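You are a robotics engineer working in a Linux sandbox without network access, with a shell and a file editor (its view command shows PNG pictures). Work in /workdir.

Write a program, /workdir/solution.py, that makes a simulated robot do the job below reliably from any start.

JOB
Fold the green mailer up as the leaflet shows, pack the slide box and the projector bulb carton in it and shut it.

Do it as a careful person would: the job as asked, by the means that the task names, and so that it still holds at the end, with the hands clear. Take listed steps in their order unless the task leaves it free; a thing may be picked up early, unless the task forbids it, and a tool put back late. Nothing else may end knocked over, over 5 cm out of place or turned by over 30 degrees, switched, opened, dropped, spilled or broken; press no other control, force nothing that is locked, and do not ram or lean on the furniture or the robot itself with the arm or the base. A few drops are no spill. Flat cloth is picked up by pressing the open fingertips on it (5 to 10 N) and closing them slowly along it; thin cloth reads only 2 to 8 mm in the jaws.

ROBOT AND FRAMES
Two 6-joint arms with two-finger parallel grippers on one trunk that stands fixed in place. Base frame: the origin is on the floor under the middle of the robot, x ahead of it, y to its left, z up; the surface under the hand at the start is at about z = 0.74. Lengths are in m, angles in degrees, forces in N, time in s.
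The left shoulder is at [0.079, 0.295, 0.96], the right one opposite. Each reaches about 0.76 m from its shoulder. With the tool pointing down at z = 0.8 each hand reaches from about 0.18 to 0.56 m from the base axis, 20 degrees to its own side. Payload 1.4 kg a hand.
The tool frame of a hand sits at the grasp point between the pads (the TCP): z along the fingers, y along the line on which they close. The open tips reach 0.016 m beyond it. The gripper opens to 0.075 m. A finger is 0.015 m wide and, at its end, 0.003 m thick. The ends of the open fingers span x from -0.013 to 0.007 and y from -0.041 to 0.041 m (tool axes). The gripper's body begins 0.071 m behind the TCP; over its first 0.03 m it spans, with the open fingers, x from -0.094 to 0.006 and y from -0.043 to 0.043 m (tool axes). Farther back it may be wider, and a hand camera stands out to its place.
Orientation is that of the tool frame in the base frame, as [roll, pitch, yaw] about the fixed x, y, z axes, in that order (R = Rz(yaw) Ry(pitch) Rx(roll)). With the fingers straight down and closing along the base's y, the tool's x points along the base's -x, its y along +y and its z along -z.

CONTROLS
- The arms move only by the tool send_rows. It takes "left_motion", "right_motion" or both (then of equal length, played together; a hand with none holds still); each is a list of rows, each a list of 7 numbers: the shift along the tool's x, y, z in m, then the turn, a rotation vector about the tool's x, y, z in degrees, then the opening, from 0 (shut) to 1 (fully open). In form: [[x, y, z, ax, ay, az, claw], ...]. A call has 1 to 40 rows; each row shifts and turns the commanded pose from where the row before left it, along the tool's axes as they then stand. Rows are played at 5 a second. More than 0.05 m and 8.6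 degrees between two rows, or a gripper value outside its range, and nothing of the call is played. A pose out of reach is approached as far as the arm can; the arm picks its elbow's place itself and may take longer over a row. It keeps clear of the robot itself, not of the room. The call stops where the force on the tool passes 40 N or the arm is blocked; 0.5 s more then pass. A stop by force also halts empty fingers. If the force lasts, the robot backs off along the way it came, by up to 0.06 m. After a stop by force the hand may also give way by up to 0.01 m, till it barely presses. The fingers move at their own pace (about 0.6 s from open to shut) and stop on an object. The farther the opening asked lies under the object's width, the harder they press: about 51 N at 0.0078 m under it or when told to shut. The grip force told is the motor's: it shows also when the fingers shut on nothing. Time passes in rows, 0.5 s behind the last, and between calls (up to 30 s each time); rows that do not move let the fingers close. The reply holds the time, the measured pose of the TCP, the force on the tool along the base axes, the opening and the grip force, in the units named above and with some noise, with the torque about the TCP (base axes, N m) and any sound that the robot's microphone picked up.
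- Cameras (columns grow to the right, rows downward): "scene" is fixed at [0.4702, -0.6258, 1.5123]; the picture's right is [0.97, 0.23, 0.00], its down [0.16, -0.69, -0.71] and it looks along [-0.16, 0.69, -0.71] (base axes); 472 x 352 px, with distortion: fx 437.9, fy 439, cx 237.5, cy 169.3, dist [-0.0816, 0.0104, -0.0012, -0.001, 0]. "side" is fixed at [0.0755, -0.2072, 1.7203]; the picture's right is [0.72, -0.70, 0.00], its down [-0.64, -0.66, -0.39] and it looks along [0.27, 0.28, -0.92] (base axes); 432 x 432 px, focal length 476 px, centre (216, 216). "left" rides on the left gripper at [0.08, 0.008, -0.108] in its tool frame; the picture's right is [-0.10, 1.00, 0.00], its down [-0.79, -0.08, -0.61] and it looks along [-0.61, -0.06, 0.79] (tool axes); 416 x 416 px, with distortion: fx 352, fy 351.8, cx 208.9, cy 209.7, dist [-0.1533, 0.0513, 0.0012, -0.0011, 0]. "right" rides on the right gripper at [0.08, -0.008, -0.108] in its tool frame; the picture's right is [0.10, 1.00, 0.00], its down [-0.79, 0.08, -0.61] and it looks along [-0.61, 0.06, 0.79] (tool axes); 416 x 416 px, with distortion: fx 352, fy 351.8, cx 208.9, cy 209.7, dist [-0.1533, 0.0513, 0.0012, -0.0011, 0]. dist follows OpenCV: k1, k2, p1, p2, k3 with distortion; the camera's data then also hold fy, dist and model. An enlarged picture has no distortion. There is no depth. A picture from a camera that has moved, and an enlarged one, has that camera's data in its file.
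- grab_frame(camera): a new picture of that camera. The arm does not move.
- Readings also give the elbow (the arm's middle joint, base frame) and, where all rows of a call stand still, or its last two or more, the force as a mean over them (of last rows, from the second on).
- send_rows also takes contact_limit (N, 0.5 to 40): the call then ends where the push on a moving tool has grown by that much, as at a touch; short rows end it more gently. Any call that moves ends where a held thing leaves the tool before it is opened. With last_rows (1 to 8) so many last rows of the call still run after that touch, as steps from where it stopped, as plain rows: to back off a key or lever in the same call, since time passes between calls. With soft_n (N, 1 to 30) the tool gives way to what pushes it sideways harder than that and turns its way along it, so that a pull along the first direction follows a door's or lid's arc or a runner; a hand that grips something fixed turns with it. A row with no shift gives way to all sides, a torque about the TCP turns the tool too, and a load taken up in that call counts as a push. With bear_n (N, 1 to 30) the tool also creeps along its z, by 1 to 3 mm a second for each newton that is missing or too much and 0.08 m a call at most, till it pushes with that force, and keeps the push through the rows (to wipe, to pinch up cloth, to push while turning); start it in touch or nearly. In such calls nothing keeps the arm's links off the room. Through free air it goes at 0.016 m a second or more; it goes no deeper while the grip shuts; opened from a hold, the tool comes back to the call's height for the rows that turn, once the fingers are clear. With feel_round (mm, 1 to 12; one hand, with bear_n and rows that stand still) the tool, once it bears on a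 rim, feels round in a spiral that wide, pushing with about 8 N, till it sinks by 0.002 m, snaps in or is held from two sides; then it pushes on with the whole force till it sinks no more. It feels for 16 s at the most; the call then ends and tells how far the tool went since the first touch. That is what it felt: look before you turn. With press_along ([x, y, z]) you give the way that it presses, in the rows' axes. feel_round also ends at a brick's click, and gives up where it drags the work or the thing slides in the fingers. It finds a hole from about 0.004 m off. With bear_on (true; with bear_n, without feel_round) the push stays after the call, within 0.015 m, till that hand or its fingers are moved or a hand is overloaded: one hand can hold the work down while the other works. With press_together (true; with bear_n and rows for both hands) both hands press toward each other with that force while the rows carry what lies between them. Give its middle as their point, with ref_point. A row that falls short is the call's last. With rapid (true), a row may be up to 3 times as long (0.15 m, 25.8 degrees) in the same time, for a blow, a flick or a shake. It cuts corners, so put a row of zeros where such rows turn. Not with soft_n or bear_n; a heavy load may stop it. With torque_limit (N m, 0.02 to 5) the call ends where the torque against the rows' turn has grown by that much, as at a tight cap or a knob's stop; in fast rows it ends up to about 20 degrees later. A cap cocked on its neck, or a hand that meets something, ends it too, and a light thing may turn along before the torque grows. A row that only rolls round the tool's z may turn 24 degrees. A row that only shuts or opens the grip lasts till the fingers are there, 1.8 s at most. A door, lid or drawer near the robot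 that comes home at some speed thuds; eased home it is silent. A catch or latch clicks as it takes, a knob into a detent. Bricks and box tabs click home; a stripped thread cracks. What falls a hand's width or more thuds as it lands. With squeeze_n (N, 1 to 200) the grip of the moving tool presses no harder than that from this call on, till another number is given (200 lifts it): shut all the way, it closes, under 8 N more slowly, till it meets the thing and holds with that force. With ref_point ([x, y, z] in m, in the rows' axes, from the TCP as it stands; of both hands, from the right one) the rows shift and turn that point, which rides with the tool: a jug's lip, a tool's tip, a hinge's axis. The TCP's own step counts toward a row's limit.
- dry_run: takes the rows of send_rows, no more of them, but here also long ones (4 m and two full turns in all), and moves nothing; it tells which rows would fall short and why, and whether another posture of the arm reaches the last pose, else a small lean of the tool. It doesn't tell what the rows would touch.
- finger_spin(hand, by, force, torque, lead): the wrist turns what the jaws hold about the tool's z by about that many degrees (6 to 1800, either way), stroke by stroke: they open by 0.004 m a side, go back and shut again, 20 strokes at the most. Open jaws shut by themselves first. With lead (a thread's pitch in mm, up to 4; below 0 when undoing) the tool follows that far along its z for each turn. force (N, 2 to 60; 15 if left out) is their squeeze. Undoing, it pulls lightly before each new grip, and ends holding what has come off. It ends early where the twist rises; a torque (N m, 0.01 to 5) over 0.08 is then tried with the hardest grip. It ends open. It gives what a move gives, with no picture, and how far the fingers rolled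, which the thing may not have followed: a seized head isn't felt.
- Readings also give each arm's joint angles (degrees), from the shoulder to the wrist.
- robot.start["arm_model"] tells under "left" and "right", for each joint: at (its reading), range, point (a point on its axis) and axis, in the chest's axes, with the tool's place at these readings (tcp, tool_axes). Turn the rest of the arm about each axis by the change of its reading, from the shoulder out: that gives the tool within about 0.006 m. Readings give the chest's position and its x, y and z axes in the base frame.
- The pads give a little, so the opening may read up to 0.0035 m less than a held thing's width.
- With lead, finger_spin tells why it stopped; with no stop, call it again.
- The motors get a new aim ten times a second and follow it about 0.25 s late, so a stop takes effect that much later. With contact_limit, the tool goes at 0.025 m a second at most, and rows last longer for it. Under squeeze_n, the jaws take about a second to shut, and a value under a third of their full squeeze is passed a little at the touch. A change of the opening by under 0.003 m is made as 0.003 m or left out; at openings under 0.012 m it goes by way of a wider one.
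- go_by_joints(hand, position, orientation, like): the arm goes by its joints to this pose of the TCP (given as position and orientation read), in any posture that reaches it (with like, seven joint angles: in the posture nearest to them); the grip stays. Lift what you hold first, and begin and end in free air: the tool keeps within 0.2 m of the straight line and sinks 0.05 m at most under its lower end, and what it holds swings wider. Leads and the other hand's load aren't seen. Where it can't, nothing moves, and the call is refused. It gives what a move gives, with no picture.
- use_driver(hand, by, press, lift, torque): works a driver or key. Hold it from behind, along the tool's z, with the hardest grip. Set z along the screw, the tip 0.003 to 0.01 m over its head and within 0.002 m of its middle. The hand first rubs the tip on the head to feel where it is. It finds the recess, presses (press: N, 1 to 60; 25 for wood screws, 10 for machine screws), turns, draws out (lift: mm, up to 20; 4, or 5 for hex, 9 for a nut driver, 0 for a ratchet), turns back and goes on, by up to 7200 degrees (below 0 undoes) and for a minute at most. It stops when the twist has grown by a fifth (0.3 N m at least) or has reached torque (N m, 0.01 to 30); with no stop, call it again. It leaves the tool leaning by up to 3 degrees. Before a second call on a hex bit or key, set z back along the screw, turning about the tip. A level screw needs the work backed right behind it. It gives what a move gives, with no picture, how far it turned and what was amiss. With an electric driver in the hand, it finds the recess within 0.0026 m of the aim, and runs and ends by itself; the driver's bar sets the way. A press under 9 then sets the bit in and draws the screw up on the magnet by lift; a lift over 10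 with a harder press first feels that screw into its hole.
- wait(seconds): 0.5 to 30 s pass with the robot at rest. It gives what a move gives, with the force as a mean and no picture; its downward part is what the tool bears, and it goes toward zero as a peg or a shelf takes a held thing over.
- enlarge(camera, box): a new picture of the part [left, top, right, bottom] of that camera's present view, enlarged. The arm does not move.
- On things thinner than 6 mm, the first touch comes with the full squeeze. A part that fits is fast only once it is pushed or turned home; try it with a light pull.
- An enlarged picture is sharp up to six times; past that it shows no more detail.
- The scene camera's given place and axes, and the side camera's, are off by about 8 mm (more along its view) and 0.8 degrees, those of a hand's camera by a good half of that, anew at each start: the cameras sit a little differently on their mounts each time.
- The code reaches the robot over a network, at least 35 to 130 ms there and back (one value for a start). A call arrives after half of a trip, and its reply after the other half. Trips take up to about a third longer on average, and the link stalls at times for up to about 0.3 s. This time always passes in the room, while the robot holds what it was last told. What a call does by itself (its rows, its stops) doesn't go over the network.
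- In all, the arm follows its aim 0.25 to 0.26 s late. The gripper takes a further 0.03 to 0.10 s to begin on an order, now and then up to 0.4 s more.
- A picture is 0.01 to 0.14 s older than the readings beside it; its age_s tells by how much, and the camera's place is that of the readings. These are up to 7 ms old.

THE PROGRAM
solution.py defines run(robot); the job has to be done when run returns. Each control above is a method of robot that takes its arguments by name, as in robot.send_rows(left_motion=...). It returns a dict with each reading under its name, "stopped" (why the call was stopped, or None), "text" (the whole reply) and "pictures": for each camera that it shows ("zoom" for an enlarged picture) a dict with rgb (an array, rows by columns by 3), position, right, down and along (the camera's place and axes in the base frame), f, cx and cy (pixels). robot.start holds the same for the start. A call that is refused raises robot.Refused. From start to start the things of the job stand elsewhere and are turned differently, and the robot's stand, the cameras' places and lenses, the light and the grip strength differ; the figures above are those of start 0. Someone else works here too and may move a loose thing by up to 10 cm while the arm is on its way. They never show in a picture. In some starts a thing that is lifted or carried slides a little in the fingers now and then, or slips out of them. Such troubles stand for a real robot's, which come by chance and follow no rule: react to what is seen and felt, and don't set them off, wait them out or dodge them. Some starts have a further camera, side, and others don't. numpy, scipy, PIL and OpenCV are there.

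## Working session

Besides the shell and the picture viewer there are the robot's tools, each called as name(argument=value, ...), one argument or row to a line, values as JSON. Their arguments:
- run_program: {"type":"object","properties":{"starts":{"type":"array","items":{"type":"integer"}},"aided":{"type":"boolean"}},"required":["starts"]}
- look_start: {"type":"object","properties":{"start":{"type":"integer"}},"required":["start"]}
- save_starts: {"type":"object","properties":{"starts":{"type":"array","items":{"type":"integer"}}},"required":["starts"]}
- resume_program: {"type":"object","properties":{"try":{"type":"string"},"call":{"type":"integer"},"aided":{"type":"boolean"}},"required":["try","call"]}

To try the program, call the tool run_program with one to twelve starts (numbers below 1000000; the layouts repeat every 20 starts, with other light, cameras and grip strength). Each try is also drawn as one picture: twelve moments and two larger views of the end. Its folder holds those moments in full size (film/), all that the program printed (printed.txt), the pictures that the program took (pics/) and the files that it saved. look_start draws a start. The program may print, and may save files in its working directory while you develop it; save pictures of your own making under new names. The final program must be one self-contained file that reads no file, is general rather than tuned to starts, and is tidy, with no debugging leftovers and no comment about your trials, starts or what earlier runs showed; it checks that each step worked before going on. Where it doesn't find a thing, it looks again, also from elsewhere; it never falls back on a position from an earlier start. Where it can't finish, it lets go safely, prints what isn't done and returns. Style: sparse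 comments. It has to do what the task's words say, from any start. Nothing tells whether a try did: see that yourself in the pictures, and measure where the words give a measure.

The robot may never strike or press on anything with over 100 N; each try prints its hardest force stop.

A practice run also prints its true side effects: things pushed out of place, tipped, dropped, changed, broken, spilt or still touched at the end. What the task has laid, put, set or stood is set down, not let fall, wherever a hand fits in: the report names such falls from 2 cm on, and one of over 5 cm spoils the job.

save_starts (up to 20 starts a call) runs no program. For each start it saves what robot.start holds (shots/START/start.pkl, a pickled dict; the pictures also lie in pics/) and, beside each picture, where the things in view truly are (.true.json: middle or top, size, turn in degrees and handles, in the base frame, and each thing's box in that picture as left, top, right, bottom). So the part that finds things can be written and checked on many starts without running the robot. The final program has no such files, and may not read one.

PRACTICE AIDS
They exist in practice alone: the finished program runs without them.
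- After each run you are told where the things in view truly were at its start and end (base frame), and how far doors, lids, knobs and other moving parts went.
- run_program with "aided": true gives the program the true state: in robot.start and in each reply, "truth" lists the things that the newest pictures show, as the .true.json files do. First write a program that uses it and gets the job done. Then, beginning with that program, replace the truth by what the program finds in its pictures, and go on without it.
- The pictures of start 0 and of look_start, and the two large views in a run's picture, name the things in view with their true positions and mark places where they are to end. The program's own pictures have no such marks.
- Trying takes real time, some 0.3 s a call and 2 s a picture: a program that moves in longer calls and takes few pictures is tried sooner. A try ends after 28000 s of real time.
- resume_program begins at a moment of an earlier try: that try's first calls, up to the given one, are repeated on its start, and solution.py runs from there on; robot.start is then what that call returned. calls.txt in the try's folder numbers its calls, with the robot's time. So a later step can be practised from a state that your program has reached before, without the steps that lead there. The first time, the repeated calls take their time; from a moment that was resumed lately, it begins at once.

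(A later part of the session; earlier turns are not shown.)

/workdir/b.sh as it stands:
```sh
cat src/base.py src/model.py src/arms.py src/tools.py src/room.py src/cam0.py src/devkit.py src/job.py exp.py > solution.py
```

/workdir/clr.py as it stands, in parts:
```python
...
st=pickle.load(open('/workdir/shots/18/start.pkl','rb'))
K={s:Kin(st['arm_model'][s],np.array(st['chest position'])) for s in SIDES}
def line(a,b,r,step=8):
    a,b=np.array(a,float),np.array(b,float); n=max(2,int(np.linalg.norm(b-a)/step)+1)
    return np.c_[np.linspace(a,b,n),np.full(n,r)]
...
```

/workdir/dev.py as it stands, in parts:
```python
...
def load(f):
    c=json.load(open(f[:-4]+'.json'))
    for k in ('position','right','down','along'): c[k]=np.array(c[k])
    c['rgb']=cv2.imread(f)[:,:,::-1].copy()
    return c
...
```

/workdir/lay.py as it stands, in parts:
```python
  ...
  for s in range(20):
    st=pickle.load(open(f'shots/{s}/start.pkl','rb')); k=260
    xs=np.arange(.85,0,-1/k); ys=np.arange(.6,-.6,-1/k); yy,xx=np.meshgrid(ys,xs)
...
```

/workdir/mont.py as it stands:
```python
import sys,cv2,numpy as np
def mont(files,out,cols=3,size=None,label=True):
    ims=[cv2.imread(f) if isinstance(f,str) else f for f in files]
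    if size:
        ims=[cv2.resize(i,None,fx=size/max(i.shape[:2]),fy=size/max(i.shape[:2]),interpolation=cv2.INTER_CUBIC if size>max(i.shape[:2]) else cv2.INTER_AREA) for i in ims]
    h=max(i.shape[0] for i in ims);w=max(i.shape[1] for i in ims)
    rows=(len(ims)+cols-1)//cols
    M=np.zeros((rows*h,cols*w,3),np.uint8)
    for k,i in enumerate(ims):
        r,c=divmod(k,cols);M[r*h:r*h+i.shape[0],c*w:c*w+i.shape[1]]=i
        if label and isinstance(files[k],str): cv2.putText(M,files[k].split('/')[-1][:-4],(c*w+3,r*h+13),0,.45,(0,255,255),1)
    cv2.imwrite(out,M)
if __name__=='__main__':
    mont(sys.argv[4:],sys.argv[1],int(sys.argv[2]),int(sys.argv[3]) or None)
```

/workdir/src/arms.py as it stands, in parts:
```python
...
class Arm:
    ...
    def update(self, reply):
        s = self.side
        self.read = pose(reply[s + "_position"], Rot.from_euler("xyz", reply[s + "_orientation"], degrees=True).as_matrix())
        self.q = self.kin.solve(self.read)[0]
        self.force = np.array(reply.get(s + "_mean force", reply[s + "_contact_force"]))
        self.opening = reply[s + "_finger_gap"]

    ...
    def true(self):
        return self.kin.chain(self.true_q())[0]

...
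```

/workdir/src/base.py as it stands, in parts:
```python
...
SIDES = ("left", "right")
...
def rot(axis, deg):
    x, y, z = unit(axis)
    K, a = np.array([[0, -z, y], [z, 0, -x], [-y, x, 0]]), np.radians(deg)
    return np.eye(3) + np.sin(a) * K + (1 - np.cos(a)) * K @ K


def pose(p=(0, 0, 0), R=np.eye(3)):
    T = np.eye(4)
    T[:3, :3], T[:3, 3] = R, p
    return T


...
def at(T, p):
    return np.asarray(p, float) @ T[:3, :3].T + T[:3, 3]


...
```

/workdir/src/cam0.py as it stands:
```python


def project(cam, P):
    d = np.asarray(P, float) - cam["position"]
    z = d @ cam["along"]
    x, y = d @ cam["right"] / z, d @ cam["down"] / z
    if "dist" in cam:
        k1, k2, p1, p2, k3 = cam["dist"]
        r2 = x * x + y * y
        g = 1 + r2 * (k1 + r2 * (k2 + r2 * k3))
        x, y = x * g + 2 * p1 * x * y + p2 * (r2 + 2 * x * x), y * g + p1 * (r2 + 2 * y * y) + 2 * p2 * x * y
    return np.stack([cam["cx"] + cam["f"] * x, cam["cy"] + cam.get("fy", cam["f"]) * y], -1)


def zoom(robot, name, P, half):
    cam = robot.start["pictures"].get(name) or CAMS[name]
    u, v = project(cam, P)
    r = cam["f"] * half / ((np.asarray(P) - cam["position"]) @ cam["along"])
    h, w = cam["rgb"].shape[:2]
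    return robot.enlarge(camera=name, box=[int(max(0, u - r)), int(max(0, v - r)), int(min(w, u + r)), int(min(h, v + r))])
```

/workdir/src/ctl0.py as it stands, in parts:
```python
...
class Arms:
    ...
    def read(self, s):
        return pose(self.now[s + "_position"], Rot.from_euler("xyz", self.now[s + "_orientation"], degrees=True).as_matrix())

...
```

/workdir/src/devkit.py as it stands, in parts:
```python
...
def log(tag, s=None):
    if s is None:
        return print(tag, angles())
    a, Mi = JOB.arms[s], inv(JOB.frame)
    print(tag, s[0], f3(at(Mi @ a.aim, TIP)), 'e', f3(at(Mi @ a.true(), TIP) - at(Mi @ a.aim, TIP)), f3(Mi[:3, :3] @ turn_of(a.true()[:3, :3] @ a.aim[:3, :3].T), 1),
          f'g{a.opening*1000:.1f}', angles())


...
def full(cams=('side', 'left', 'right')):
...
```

run_program(
  starts=[18,15],
  aided=true,
)

```text
start 18: the program ran to its end; ended at 66 s after 64 calls; force stops 0; side effects: none; picture: runs/116_start18/film.png
truly, at the start (base frame, m): green mailer middle [0.336, -0.103, 0.741], turned -91.0 degrees; slide box middle [0.49, 0.253, 0.749], turned -8.0 degrees; green mailer inside top [0.34, -0.103, 0.743], turned -91.0 degrees; projector bulb carton middle [0.543, -0.367, 0.749], turned -74.0 degrees; pump strainer middle [0.375, 0.65, 0.904], turned -90.0 degrees; pump housing middle [0.384, 0.642, 0.869], turned -90.0 degrees; pump gasket middle [0.375, 0.65, 0.841], turned -90.0 degrees; scrap tray middle [0.45, 0.415, 0.754], turned -90.0 degrees; worn impeller middle [0.27, 0.46, 0.753], turned -90.0 degrees; pump motor middle [0.375, 0.65, 0.828], turned -90.0 degrees; knurled panel nut middle [0.26, -0.551, 0.755], turned -90.0 degrees; knurled panel nut middle [0.26, -0.609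, 0.755], turned -90.0 degrees; cartridge fuse middle [0.321, -0.58, 0.761], turned -90.0 degrees; cartridge fuse middle [0.369, -0.58, 0.761], turned -90.0 degrees; fuse parts board middle [0.35, -0.58, 0.752], turned -90.0 degrees; main plug middle [0.44, -0.58, 0.772], turned -90.0 degrees
truly, at the end (base frame, m): green mailer middle [0.301, -0.015, 0.742], turned -97.0 degrees; slide box middle [0.464, 0.286, 0.749], turned -1.0 degrees; green mailer inside top [0.305, -0.016, 0.743], turned -97.0 degrees; projector bulb carton middle [0.543, -0.367, 0.749], turned -74.0 degrees; green mailer front wall middle [0.218, -0.005, 0.742], turned to 0.1 degrees (shut 90.0, open 0.0); green mailer back wall middle [0.385, -0.025, 0.742], turned to -0.0 degrees (shut 90.0, open 0.0); green mailer right outer wall middle [0.287, -0.13, 0.742], turned to 0.1 degrees (shut 90.0, open 0.0); green mailer left outer wall middle [0.315, 0.1, 0.742], turned to 0.0 degrees (shut 90.0, open 0.0); green mailer right front ear middle [0.207, -0.107, 0.742], turned to 0.0 degrees (shut 90.0, open 0.0); green mailer left front ear middle [0.232, 0.097, 0.742], turned to 0.3 degrees (shut 90.0, open 0.0); green mailer right back ear middle [0.37, -0.127, 0.742], turned to 0.2 degrees (shut 90.0, open 0.0); green mailer left back ear middle [0.396, 0.077, 0.742], turned to 0.0 degrees (shut 90.0, open 0.0); green mailer right wall top middle [0.282, -0.166, 0.742], turned to 0.0 degrees (shut 90.0, open 0.0); scrap tray middle [0.45, 0.415, 0.754], turned -90.0 degrees; green mailer left wall top middle [0.32, 0.136, 0.742], turned to -0.0 degrees (shut 90.0, open 0.0); green mailer lid middle [0.466, -0.035, 0.742], turned to 0.0 degrees (shut 90.0, open 0.0)
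truly, parts that move: green mailer left inner wall turns from 90 (shut) to 0 (open) degrees: -0 at the start, -0 to -0 on the way, 0 at the end; green mailer left wall top turns from 90 (shut) to 0 (open) degrees: -0 at the start, -0 to -0 on the way, -0 at the end; green mailer left lid wing turns from 90 (shut) to 0 (open) degrees: 0 at the start, 0 to 0 on the way, 0 at the end; green mailer left back ear turns from 90 (shut) to 0 (open) degrees: 0 at the start, 0 to 0 on the way, 0 at the end; green mailer left outer wall turns from 90 (shut) to 0 (open) degrees: -0 at the start, -0 to -0 on the way, 0 at the end; green mailer front wall turns from 90 (shut) to 0 (open) degrees: 0 at the start, 0 to 0.1 on the way, 0.1 at the end; green mailer back wall turns from 90 (shut) to 0 (open) degrees: -0 at the start, -0 to -0 on the way, -0 at the end; green mailer right outer wall turns from 90 (shut) to 0 (open) degrees: -0 at the start, -0 to 0.2 on the way, 0.1 at the end
== survey done at call 1, t=1
picked l [148 359 9] e [-1 -2 -1] [-0 0 -0] g53.7  | [0.336, -0.103, 0.741] y-1 t0
put l [127 400 9] e [-5 1 -2] [0 1 0] g53.7  | [0.336, -0.103, 0.741] y-1 t0
drag [-36 93 -0] 1.0  | [0.336, -0.103, 0.741] y-1 t0
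drag [-1 13 -0] 7.0  | [0.301, -0.023, 0.742] y-7 t0
drag [-2 6 -0] 7.0  | [0.302, -0.016, 0.742] y-7 t0
drag [-1 5 -0] 7.0  | [0.301, -0.015, 0.742] y-7 t0
drag [-1 5 -0] 7.0  | [0.301, -0.015, 0.742] y-7 t0
drag [-1 5 -0] 7.0  | [0.301, -0.015, 0.742] y-7 t0
TROUBLE the mailer does not slide into place
end  | [0.301, -0.015, 0.742] y-7 t0

start 15: the program ran to its end; ended at 81 s after 51 calls; force stops 0; side effects: none; picture: runs/116_start15/film.png
truly, at the start (base frame, m): green mailer middle [0.316, 0.019, 0.741], turned -95.0 degrees; slide box middle [0.566, 0.312, 0.749], turned 92.0 degrees; green mailer inside top [0.32, 0.019, 0.743], turned -95.0 degrees; projector bulb carton middle [0.577, -0.217, 0.749], turned 15.0 degrees; knurled panel nut middle [0.31, -0.459, 0.755], turned -90.0 degrees; knurled panel nut middle [0.31, -0.401, 0.755], turned -90.0 degrees; cartridge fuse middle [0.371, -0.43, 0.761], turned -90.0 degrees; cartridge fuse middle [0.419, -0.43, 0.761], turned -90.0 degrees; fuse parts board middle [0.4, -0.43, 0.752], turned -90.0 degrees; main plug middle [0.49, -0.43, 0.772], turned -90.0 degrees; worn impeller middle [0.32, 0.61, 0.753], turned -90.0 degrees; panel cover middle [0.308, -0.68, 0.751], turned -90.0 degrees; green mailer right inner wall middle [0.3, -0.167, 0.741], turned to -0.0 degrees (shut 90.0, open 0.0); scrap tray middle [0.5, 0.565, 0.754], turned -90.0 degrees; fuse panel middle [0.475, -0.68, 0.763], turned -90.0 degrees; pump strainer middle [0.425, 0.8, 0.904], turned -90.0 degrees
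truly, at the end (base frame, m): green mailer middle [0.296, -0.003, 0.742], turned -91.0 degrees; slide box middle [0.566, 0.312, 0.749], turned 92.0 degrees; green mailer inside top [0.3, -0.003, 0.743], turned -91.0 degrees; projector bulb carton middle [0.577, -0.217, 0.749], turned 15.0 degrees; green mailer right wall top middle [0.294, -0.154, 0.742], turned to -0.8 degrees (shut 90.0, open 0.0); green mailer right inner wall middle [0.293, -0.189, 0.741], turned to 0.7 degrees (shut 90.0, open 0.0); green mailer right outer wall middle [0.294, -0.119, 0.742], turned to 0.1 degrees (shut 90.0, open 0.0); green mailer left back ear middle [0.381, 0.099, 0.742], turned to 0.2 degrees (shut 90.0, open 0.0); green mailer right front ear middle [0.212, -0.104, 0.742], turned to 0.1 degrees (shut 90.0, open 0.0); green mailer left inner wall middle [0.3, 0.184, 0.742], turned to 0.2 degrees (shut 90.0, open 0.0); green mailer left wall top middle [0.299, 0.149, 0.742], turned to 0.7 degrees (shut 90.0, open 0.0); green mailer left lid wing middle [0.464, 0.09, 0.742], turned to 0.2 degrees (shut 90.0, open 0.0); green mailer left outer wall middle [0.298, 0.113, 0.741], turned to -0.0 degrees (shut 90.0, open 0.0); green mailer right back ear middle [0.377, -0.107, 0.742], turned to 0.0 degrees (shut 90.0, open 0.0); green mailer back wall middle [0.38, -0.004, 0.742], turned to -0.0 degrees (shut 90.0, open 0.0); green mailer front wall middle [0.213, -0.001, 0.742], turned to 0.0 degrees (shut 90.0, open 0.0)
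truly, parts that move: green mailer right inner wall turns from 90 (shut) to 0 (open) degrees: -0 at the start, -0 to 0.8 on the way, 0.7 at the end; green mailer front wall turns from 90 (shut) to 0 (open) degrees: 0 at the start, 0 to 0.2 on the way, 0 at the end; green mailer back wall turns from 90 (shut) to 0 (open) degrees: -0 at the start, -0.1 to 0.1 on the way, -0 at the end; green mailer right outer wall turns from 90 (shut) to 0 (open) degrees: -0 at the start, -0.1 to 0.1 on the way, 0.1 at the end; green mailer right front ear turns from 90 (shut) to 0 (open) degrees: -0 at the start, -0 to 0.1 on the way, 0.1 at the end; green mailer left outer wall turns from 90 (shut) to 0 (open) degrees: -0 at the start, -0 to -0 on the way, -0 at the end; green mailer right back ear turns from 90 (shut) to 0 (open) degrees: 0 at the start, 0 to 0 on the way, 0 at the end; green mailer left front ear turns from 90 (shut) to 0 (open) degrees: -0 at the start, -0 to -0 on the way, 0 at the end
== survey done at call 1, t=1
drag [-16 -29 -0] 5.0  | [0.316, 0.019, 0.741] y-5 t0
drag [2 -4 -0] 1.0  | [0.298, -0.006, 0.741] y-1 t0
== square done at call 11, t=13
pry0 l [79 107 0] e [2 -1 3] [1 -1 0] g74.5 li=1 | [0.298, -0.006, 0.744] y-1 t1
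pry1 l [77 107 2] e [3 -2 1] [-0 -1 0] g44.1  | [0.298, -0.006, 0.742] y-1 t0
pry2 l [66 107 28] e [1 -3 -8] [-2 1 -0] g42.7 Lto=1 | [0.295, -0.006, 0.742] y-1 t0
pry3 l [70 107 58] e [2 0 2] [0 -0 0] g48.6 Lto=1 | [0.294, -0.006, 0.742] y-1 t0
== pry_back done at call 23, t=36
raised l [-0 61 63] e [-16 -1 10] [-2 5 -3] g60.5 Lto=1 | [0.296, -0.005, 0.741] y-1 t0
out l [18 228 120] e [1 2 -0] [0 -0 0] g60.5 Lto=1 | [0.296, -0.004, 0.742] y-1 t0
== raise_back done at call 42, t=73
STOP stopped in row 16 (left hand): the arm was blocked; the commanded pose is now the measured one
TROUBLE a move ended early: stopped in row 16 (left hand): the arm was blocked; the commanded pose is now the measured one
end Lto=1 Rin=1 Rto=-1 | [0.296, -0.003, 0.742] y-1 t0
```

```bash
cd /workdir; ls runs/011_start15/pics | head -3; python3 mont.py v/a.png 3 624 $(ls runs/011_start15/pics/*.png | sed -n '3p;9p;33p') $(ls runs/064_start18/pics/*.png | tail -12 | sed -n '2p;3p;8p')
```

```text
000_left.json
000_left.png
000_right.json
```

View /workdir/v/a.png

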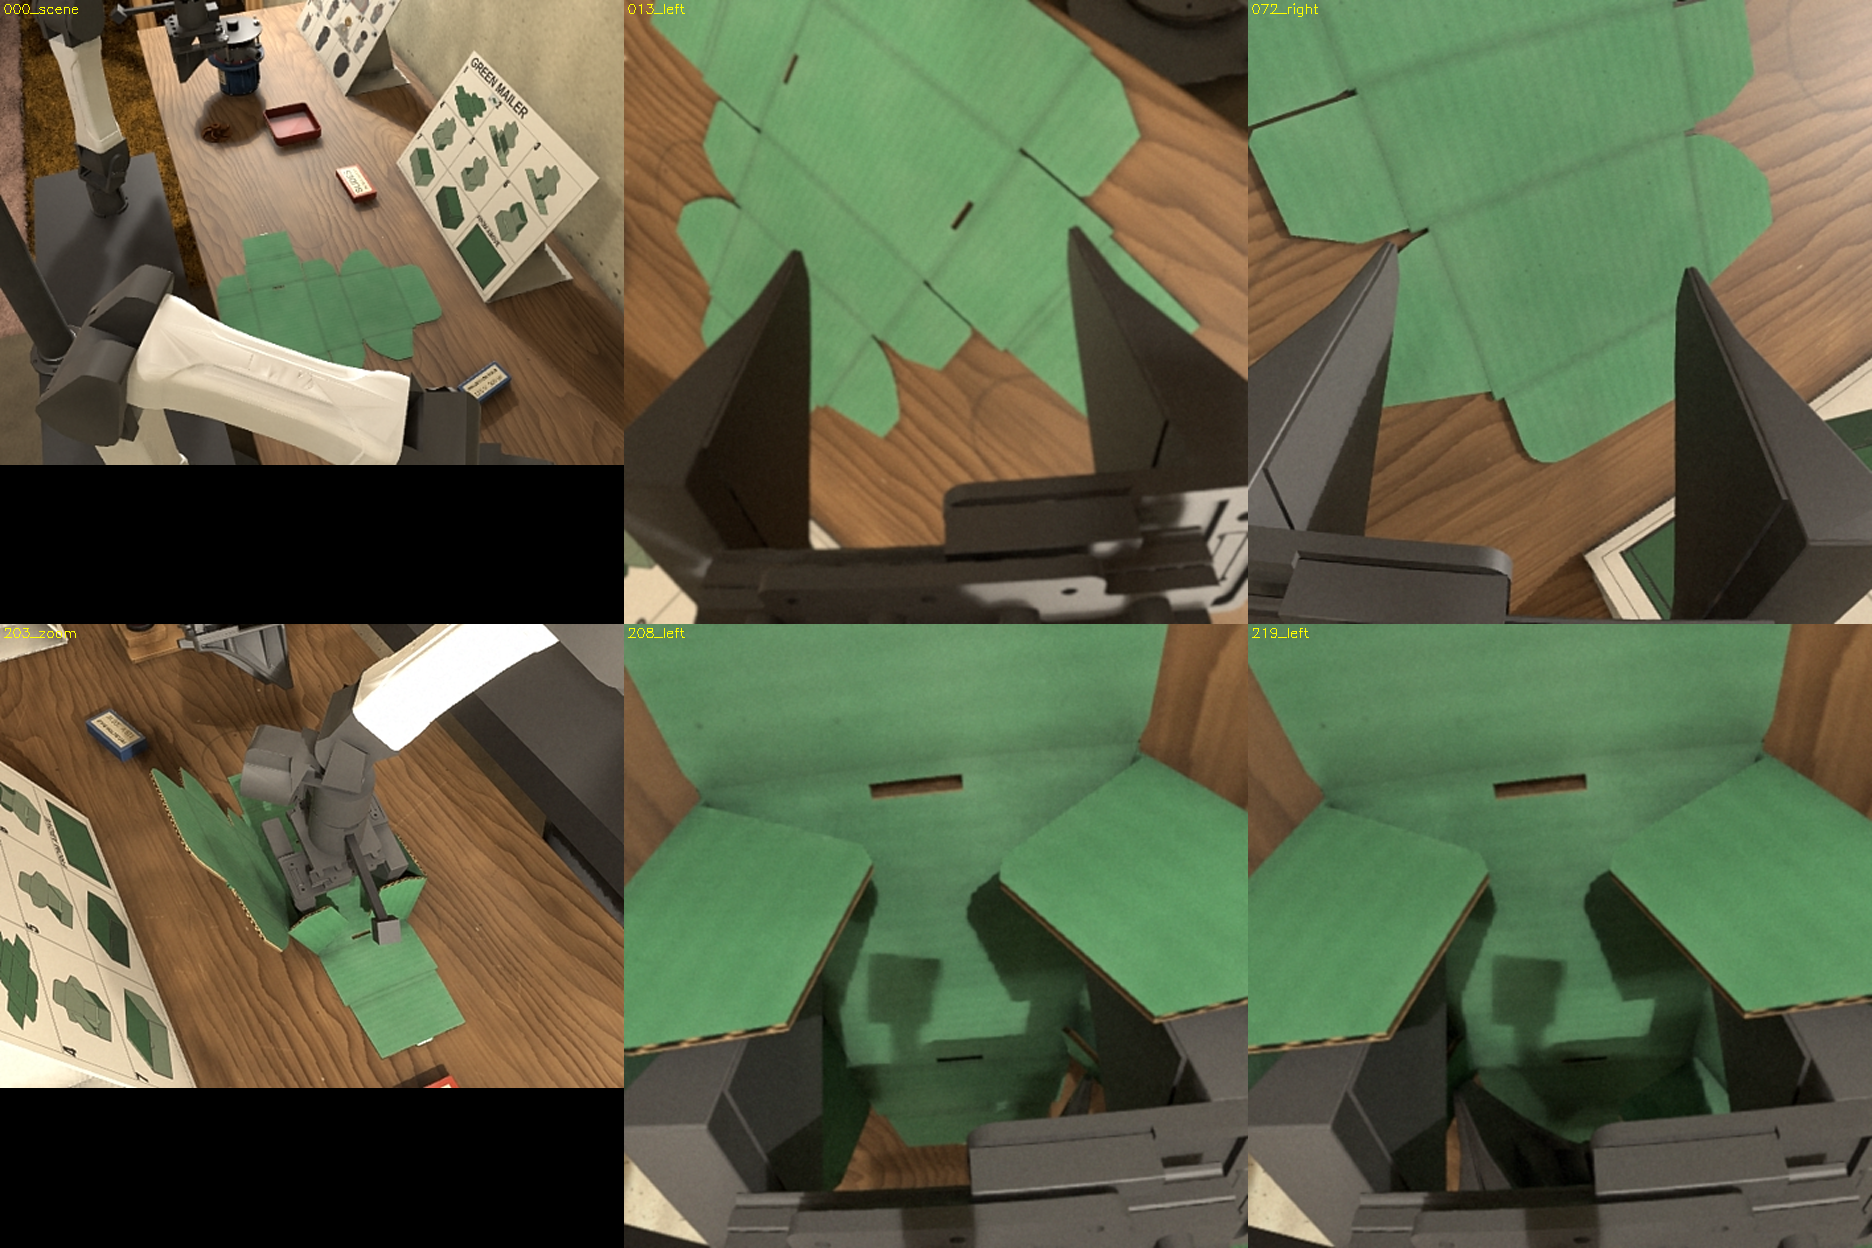

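```bash
cd /workdir; cat clr.py | head -50; cat > col.py <<'E'
exec(open('src/base.py').read()); exec(open('src/model.py').read()); exec(open('src/cam0.py').read())
import json,pickle
im=np.full((900,1200,3),255,np.uint8)
def put(px,c):
    l=np.log(px.astype(float)+6); a=l[:,1]-l[:,0]; b=l[:,2]-l[:,1]
    for x,y in zip(a,b): cv2.circle(im,(int(600+x*600),int(300-y*600)),1,c,-1)
rng=np.random.default_rng(0)
for s in list(range(20))+list(range(100,120)):
    st=pickle.load(open(f'shots/{s}/start.pkl','rb'))
    T={}
    for c in st['pictures']:
        t=json.load(open(f'shots/{s}/pics/000_{c}.true.json')); t=t if isinstance(t,list) else t['things']
        T.update({x['name']:x for x in t})
    m=T['green mailer']; M=pose([*m['centre'][:2],.743],rot(Z,m['yaw']+90))
    for c,cam in st['pictures'].items():
        f=cv2.GaussianBlur(cam['rgb'],(0,0),.8); H,W=f.shape[:2]
        def pick(P):
            uv=project(cam,P).round().astype(int); ok=(uv>=0).all(1)&(uv<[W,H]).all(1)&((P-cam['position'])@cam['along']>.05); return f[uv[ok,1],uv[ok,0]]
        if c in SIDES:
            put(f[rng.integers(380,410,40),rng.integers(10,400,40)],(0,0,0)); put(f[rng.integers(300,340,20),rng.integers(60,100,20)],(200,0,0))
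            put(f[rng.integers(0,150,30),rng.integers(10,400,30)],(0,120,255))
        else:
            put(pick(at(M,np.c_[rng.uniform(-.1,.2,30),rng.uniform(-.06,.06,30),np.zeros(30)])),(0,160,0))
            put(pick(at(M,np.c_[rng.uniform(.09,.2,30),rng.uniform(.15,.2,30)*rng.choice([-1,1],30),np.zeros(30)])),(0,0,255))
for k in np.arange(-.8,.9,.2): cv2.line(im,(int(600+k*600),0),(int(600+k*600),900),(200,200,200)); cv2.line(im,(0,int(300-k*600)),(1200,int(300-k*600)),(200,200,200)); cv2.putText(im,f'{k:.1f}',(int(600+k*600),20),0,.5,(0,0,0)); cv2.putText(im,f'{k:.1f}',(0,int(300-k*600)),0,.5,(0,0,0))
cv2.imwrite('v/a.png',im)
E
python3 col.py; python3 - <<'E'
import pickle
P,T,A=pickle.load(open('/workdir/runs/114_start18/'+sorted(__import__('os').listdir('/workdir/runs/114_start18'))[-1],'rb'))
for k,c in P.items(): print(k,{a:(b.shape if a=='rgb' else b) for a,b in c.items()})
E
```

```text
import pickle
for f in ('base','model','arms'): exec(open(f'/workdir/src/{f}.py').read())
from scipy.spatial.distance import cdist
st=pickle.load(open('/workdir/shots/18/start.pkl','rb'))
K={s:Kin(st['arm_model'][s],np.array(st['chest position'])) for s in SIDES}
def line(a,b,r,step=8):
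    a,b=np.array(a,float),np.array(b,float); n=max(2,int(np.linalg.norm(b-a)/step)+1)
    return np.c_[np.linspace(a,b,n),np.full(n,r)]
import functools
@functools.lru_cache(None)
def hand(gap,sign):
    P={}; f=[]; t0=[]
    for z,x0 in ((15,-5),(10,-11),(4,-17),(-3,-24),(-11,-32),(-20,-41),(-30,-52),(-40,-66),(-52,-96)):
        r=(2.5+.28*(16-z))/2
        for s in (1,-1): (t0 if z>5 else f).append(line([6-r,s*(gap/2+r),z],[x0+r,s*(gap/2+r),z],r))
    P['tip']=np.vstack(t0); P['finger']=np.vstack(f)
    w=max(44,gap/2+27)
    P['rail']=np.vstack([line([-91,y,z],[-1,y,z],7,10) for y in np.linspace(-37,37,7) for z in (-67,-81)]+[line([-91,s*(w-5),-65],[-1,s*(w-5),-65],5,10) for s in (1,-1)])
    P['box']=line([-85,-5,-97],[-85,5,-97],12)
    P['cyl']=line([-44,0,-100],[-44,0,-170],29,15)
    P['cam']=np.vstack([line([-15,0,-122],[80,8*sign,-122],6),line([88,8*sign,-121],[88,8*sign,-121],18)])
    return {k:v/1000 for k,v in P.items()}
def body(s,T,gap):
    k=K[s]; q,m=k.solve(T); F,p,a=k.chain(q)
    P={n:np.c_[at(T,v[:,:3]),v[:,3]] for n,v in hand(round(gap*1000),1 if s=='left' else -1).items()}
    w=at(T,[-.044,0,-.166])
    P['m5']=line(w*1e3,(w+a[4]*.042)*1e3,30,15)/1e3
    P['j4']=line(p[3]*1e3,p[4]*1e3,32,15)/1e3
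    P['fore']=line(p[2]*1e3,p[3]*1e3,32,15)/1e3
    return P,q,m
def poly_d(Q,O):
    A,B=O,np.roll(O,-1,0); E=B-A; D=Q[:,None]-A
    t=np.clip((D*E).sum(2)/(E*E).sum(1),0,1); d=np.linalg.norm(D-t[...,None]*E,axis=2).min(1)
    c=((A[:,1]>Q[:,1:])!=(B[:,1]>Q[:,1:]))&(Q[:,:1]<A[:,0]+(Q[:,1:]-A[:,1])*E[:,0]/np.where(E[:,1]==0,1e-12,E[:,1]))
    return np.where(c.sum(1)%2,0,d)
def dists(P,frame,ang):
    out={}; names=list(P); S=np.vstack([P[n] for n in names]); idx=np.cumsum([0]+[len(P[n]) for n in names[:-1]])
    def put(k,d):
        for n,v in zip(names,np.minimum.reduceat(d-S[:,3],idx)): out[n,k]=v*1000
    for k,T in panel_poses(frame,ang).items():
        if abs(T[2,2]-1)<1e-6 and T[2,3]<.742: continue
        Q=at(inv(T),S[:,:3]); put(k,np.hypot(poly_d(Q[:,:2],PANELS[k][3]),Q[:,2])-HALF)
    put('table',S[:,2]-.743)
    d=np.maximum(np.array([-1,-1,.80])-S[:,:3],S[:,:3]-[.16,1,.89]); put('plate',np.linalg.norm(np.maximum(d,0),axis=1)+np.minimum(d.max(1),0))
    return out
def report(tag,frame,ang,hands,below=12,skip=('tip',)):
    B={}; s=tag
    for side,(T,gap) in hands.items():
        P,q,m=body(side,T,gap); B[side]=P; d=dists(P,frame,ang)
        s+=f" | {side[0]} q{q.round().astype(int).tolist()} sp{m:.0f} "+" ".join(f"{a}/{b.replace('left ','L').replace('right ','R')}:{v:.0f}" for (a,b),v in sorted(d.items(),key=lambda kv:kv[1]) if v<below and a not in skip)
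side {'position': array([0.1793, 0.1825, 1.824 ]), 'right': array([-0.7001, -0.714 ,  0.    ]), 'down': array([-0.6722,  0.6591, -0.3372]), 'along': array([ 0.2408, -0.2361, -0.9414]), 'f': 473.5, 'cx': 216.0, 'cy': 216.0, 'age_s': 0.101, 'rgb': (432, 432, 3)}
left {'position': array([0.2901, 0.1117, 0.9798]), 'right': array([ 0.9984, -0.0548, -0.016 ]), 'down': array([-0.0197, -0.5933,  0.8048]), 'along': array([-0.0535, -0.8031, -0.5934]), 'f': 352.0, 'cx': 208.9, 'cy': 209.7, 'fy': 351.8, 'dist': array([-0.1533,  0.0513,  0.0012, -0.0011,  0.    ]), 'model': 'radial', 'age_s': 0.033, 'rgb': (416, 416, 3)}
right {'position': array([ 0.3408, -0.2614,  0.9911]), 'right': array([0.9978, 0.0225, 0.0615]), 'down': array([ 0.0409, -0.948 , -0.3158]), 'along': array([ 0.0512,  0.3177, -0.9469]), 'f': 352.0, 'cx': 208.9, 'cy': 209.7, 'fy': 351.8, 'dist': array([-0.1533,  0.0513,  0.0012, -0.0011,  0.    ]), 'model': 'radial', 'age_s': 0.032, 'rgb': (416, 416, 3)}
zoom {'position': array([0.6854, 0.6132, 1.5347]), 'right': array([-0.8918,  0.4524,  0.    ]), 'down': array([ 0.3179,  0.6267, -0.7115]), 'along': array([-0.3218, -0.6345, -0.7027]), 'f': 705.0, 'cx': 225.2, 'cy': 146.8, 'age_s': 0.045, 'rgb': (351, 472, 3)}
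```

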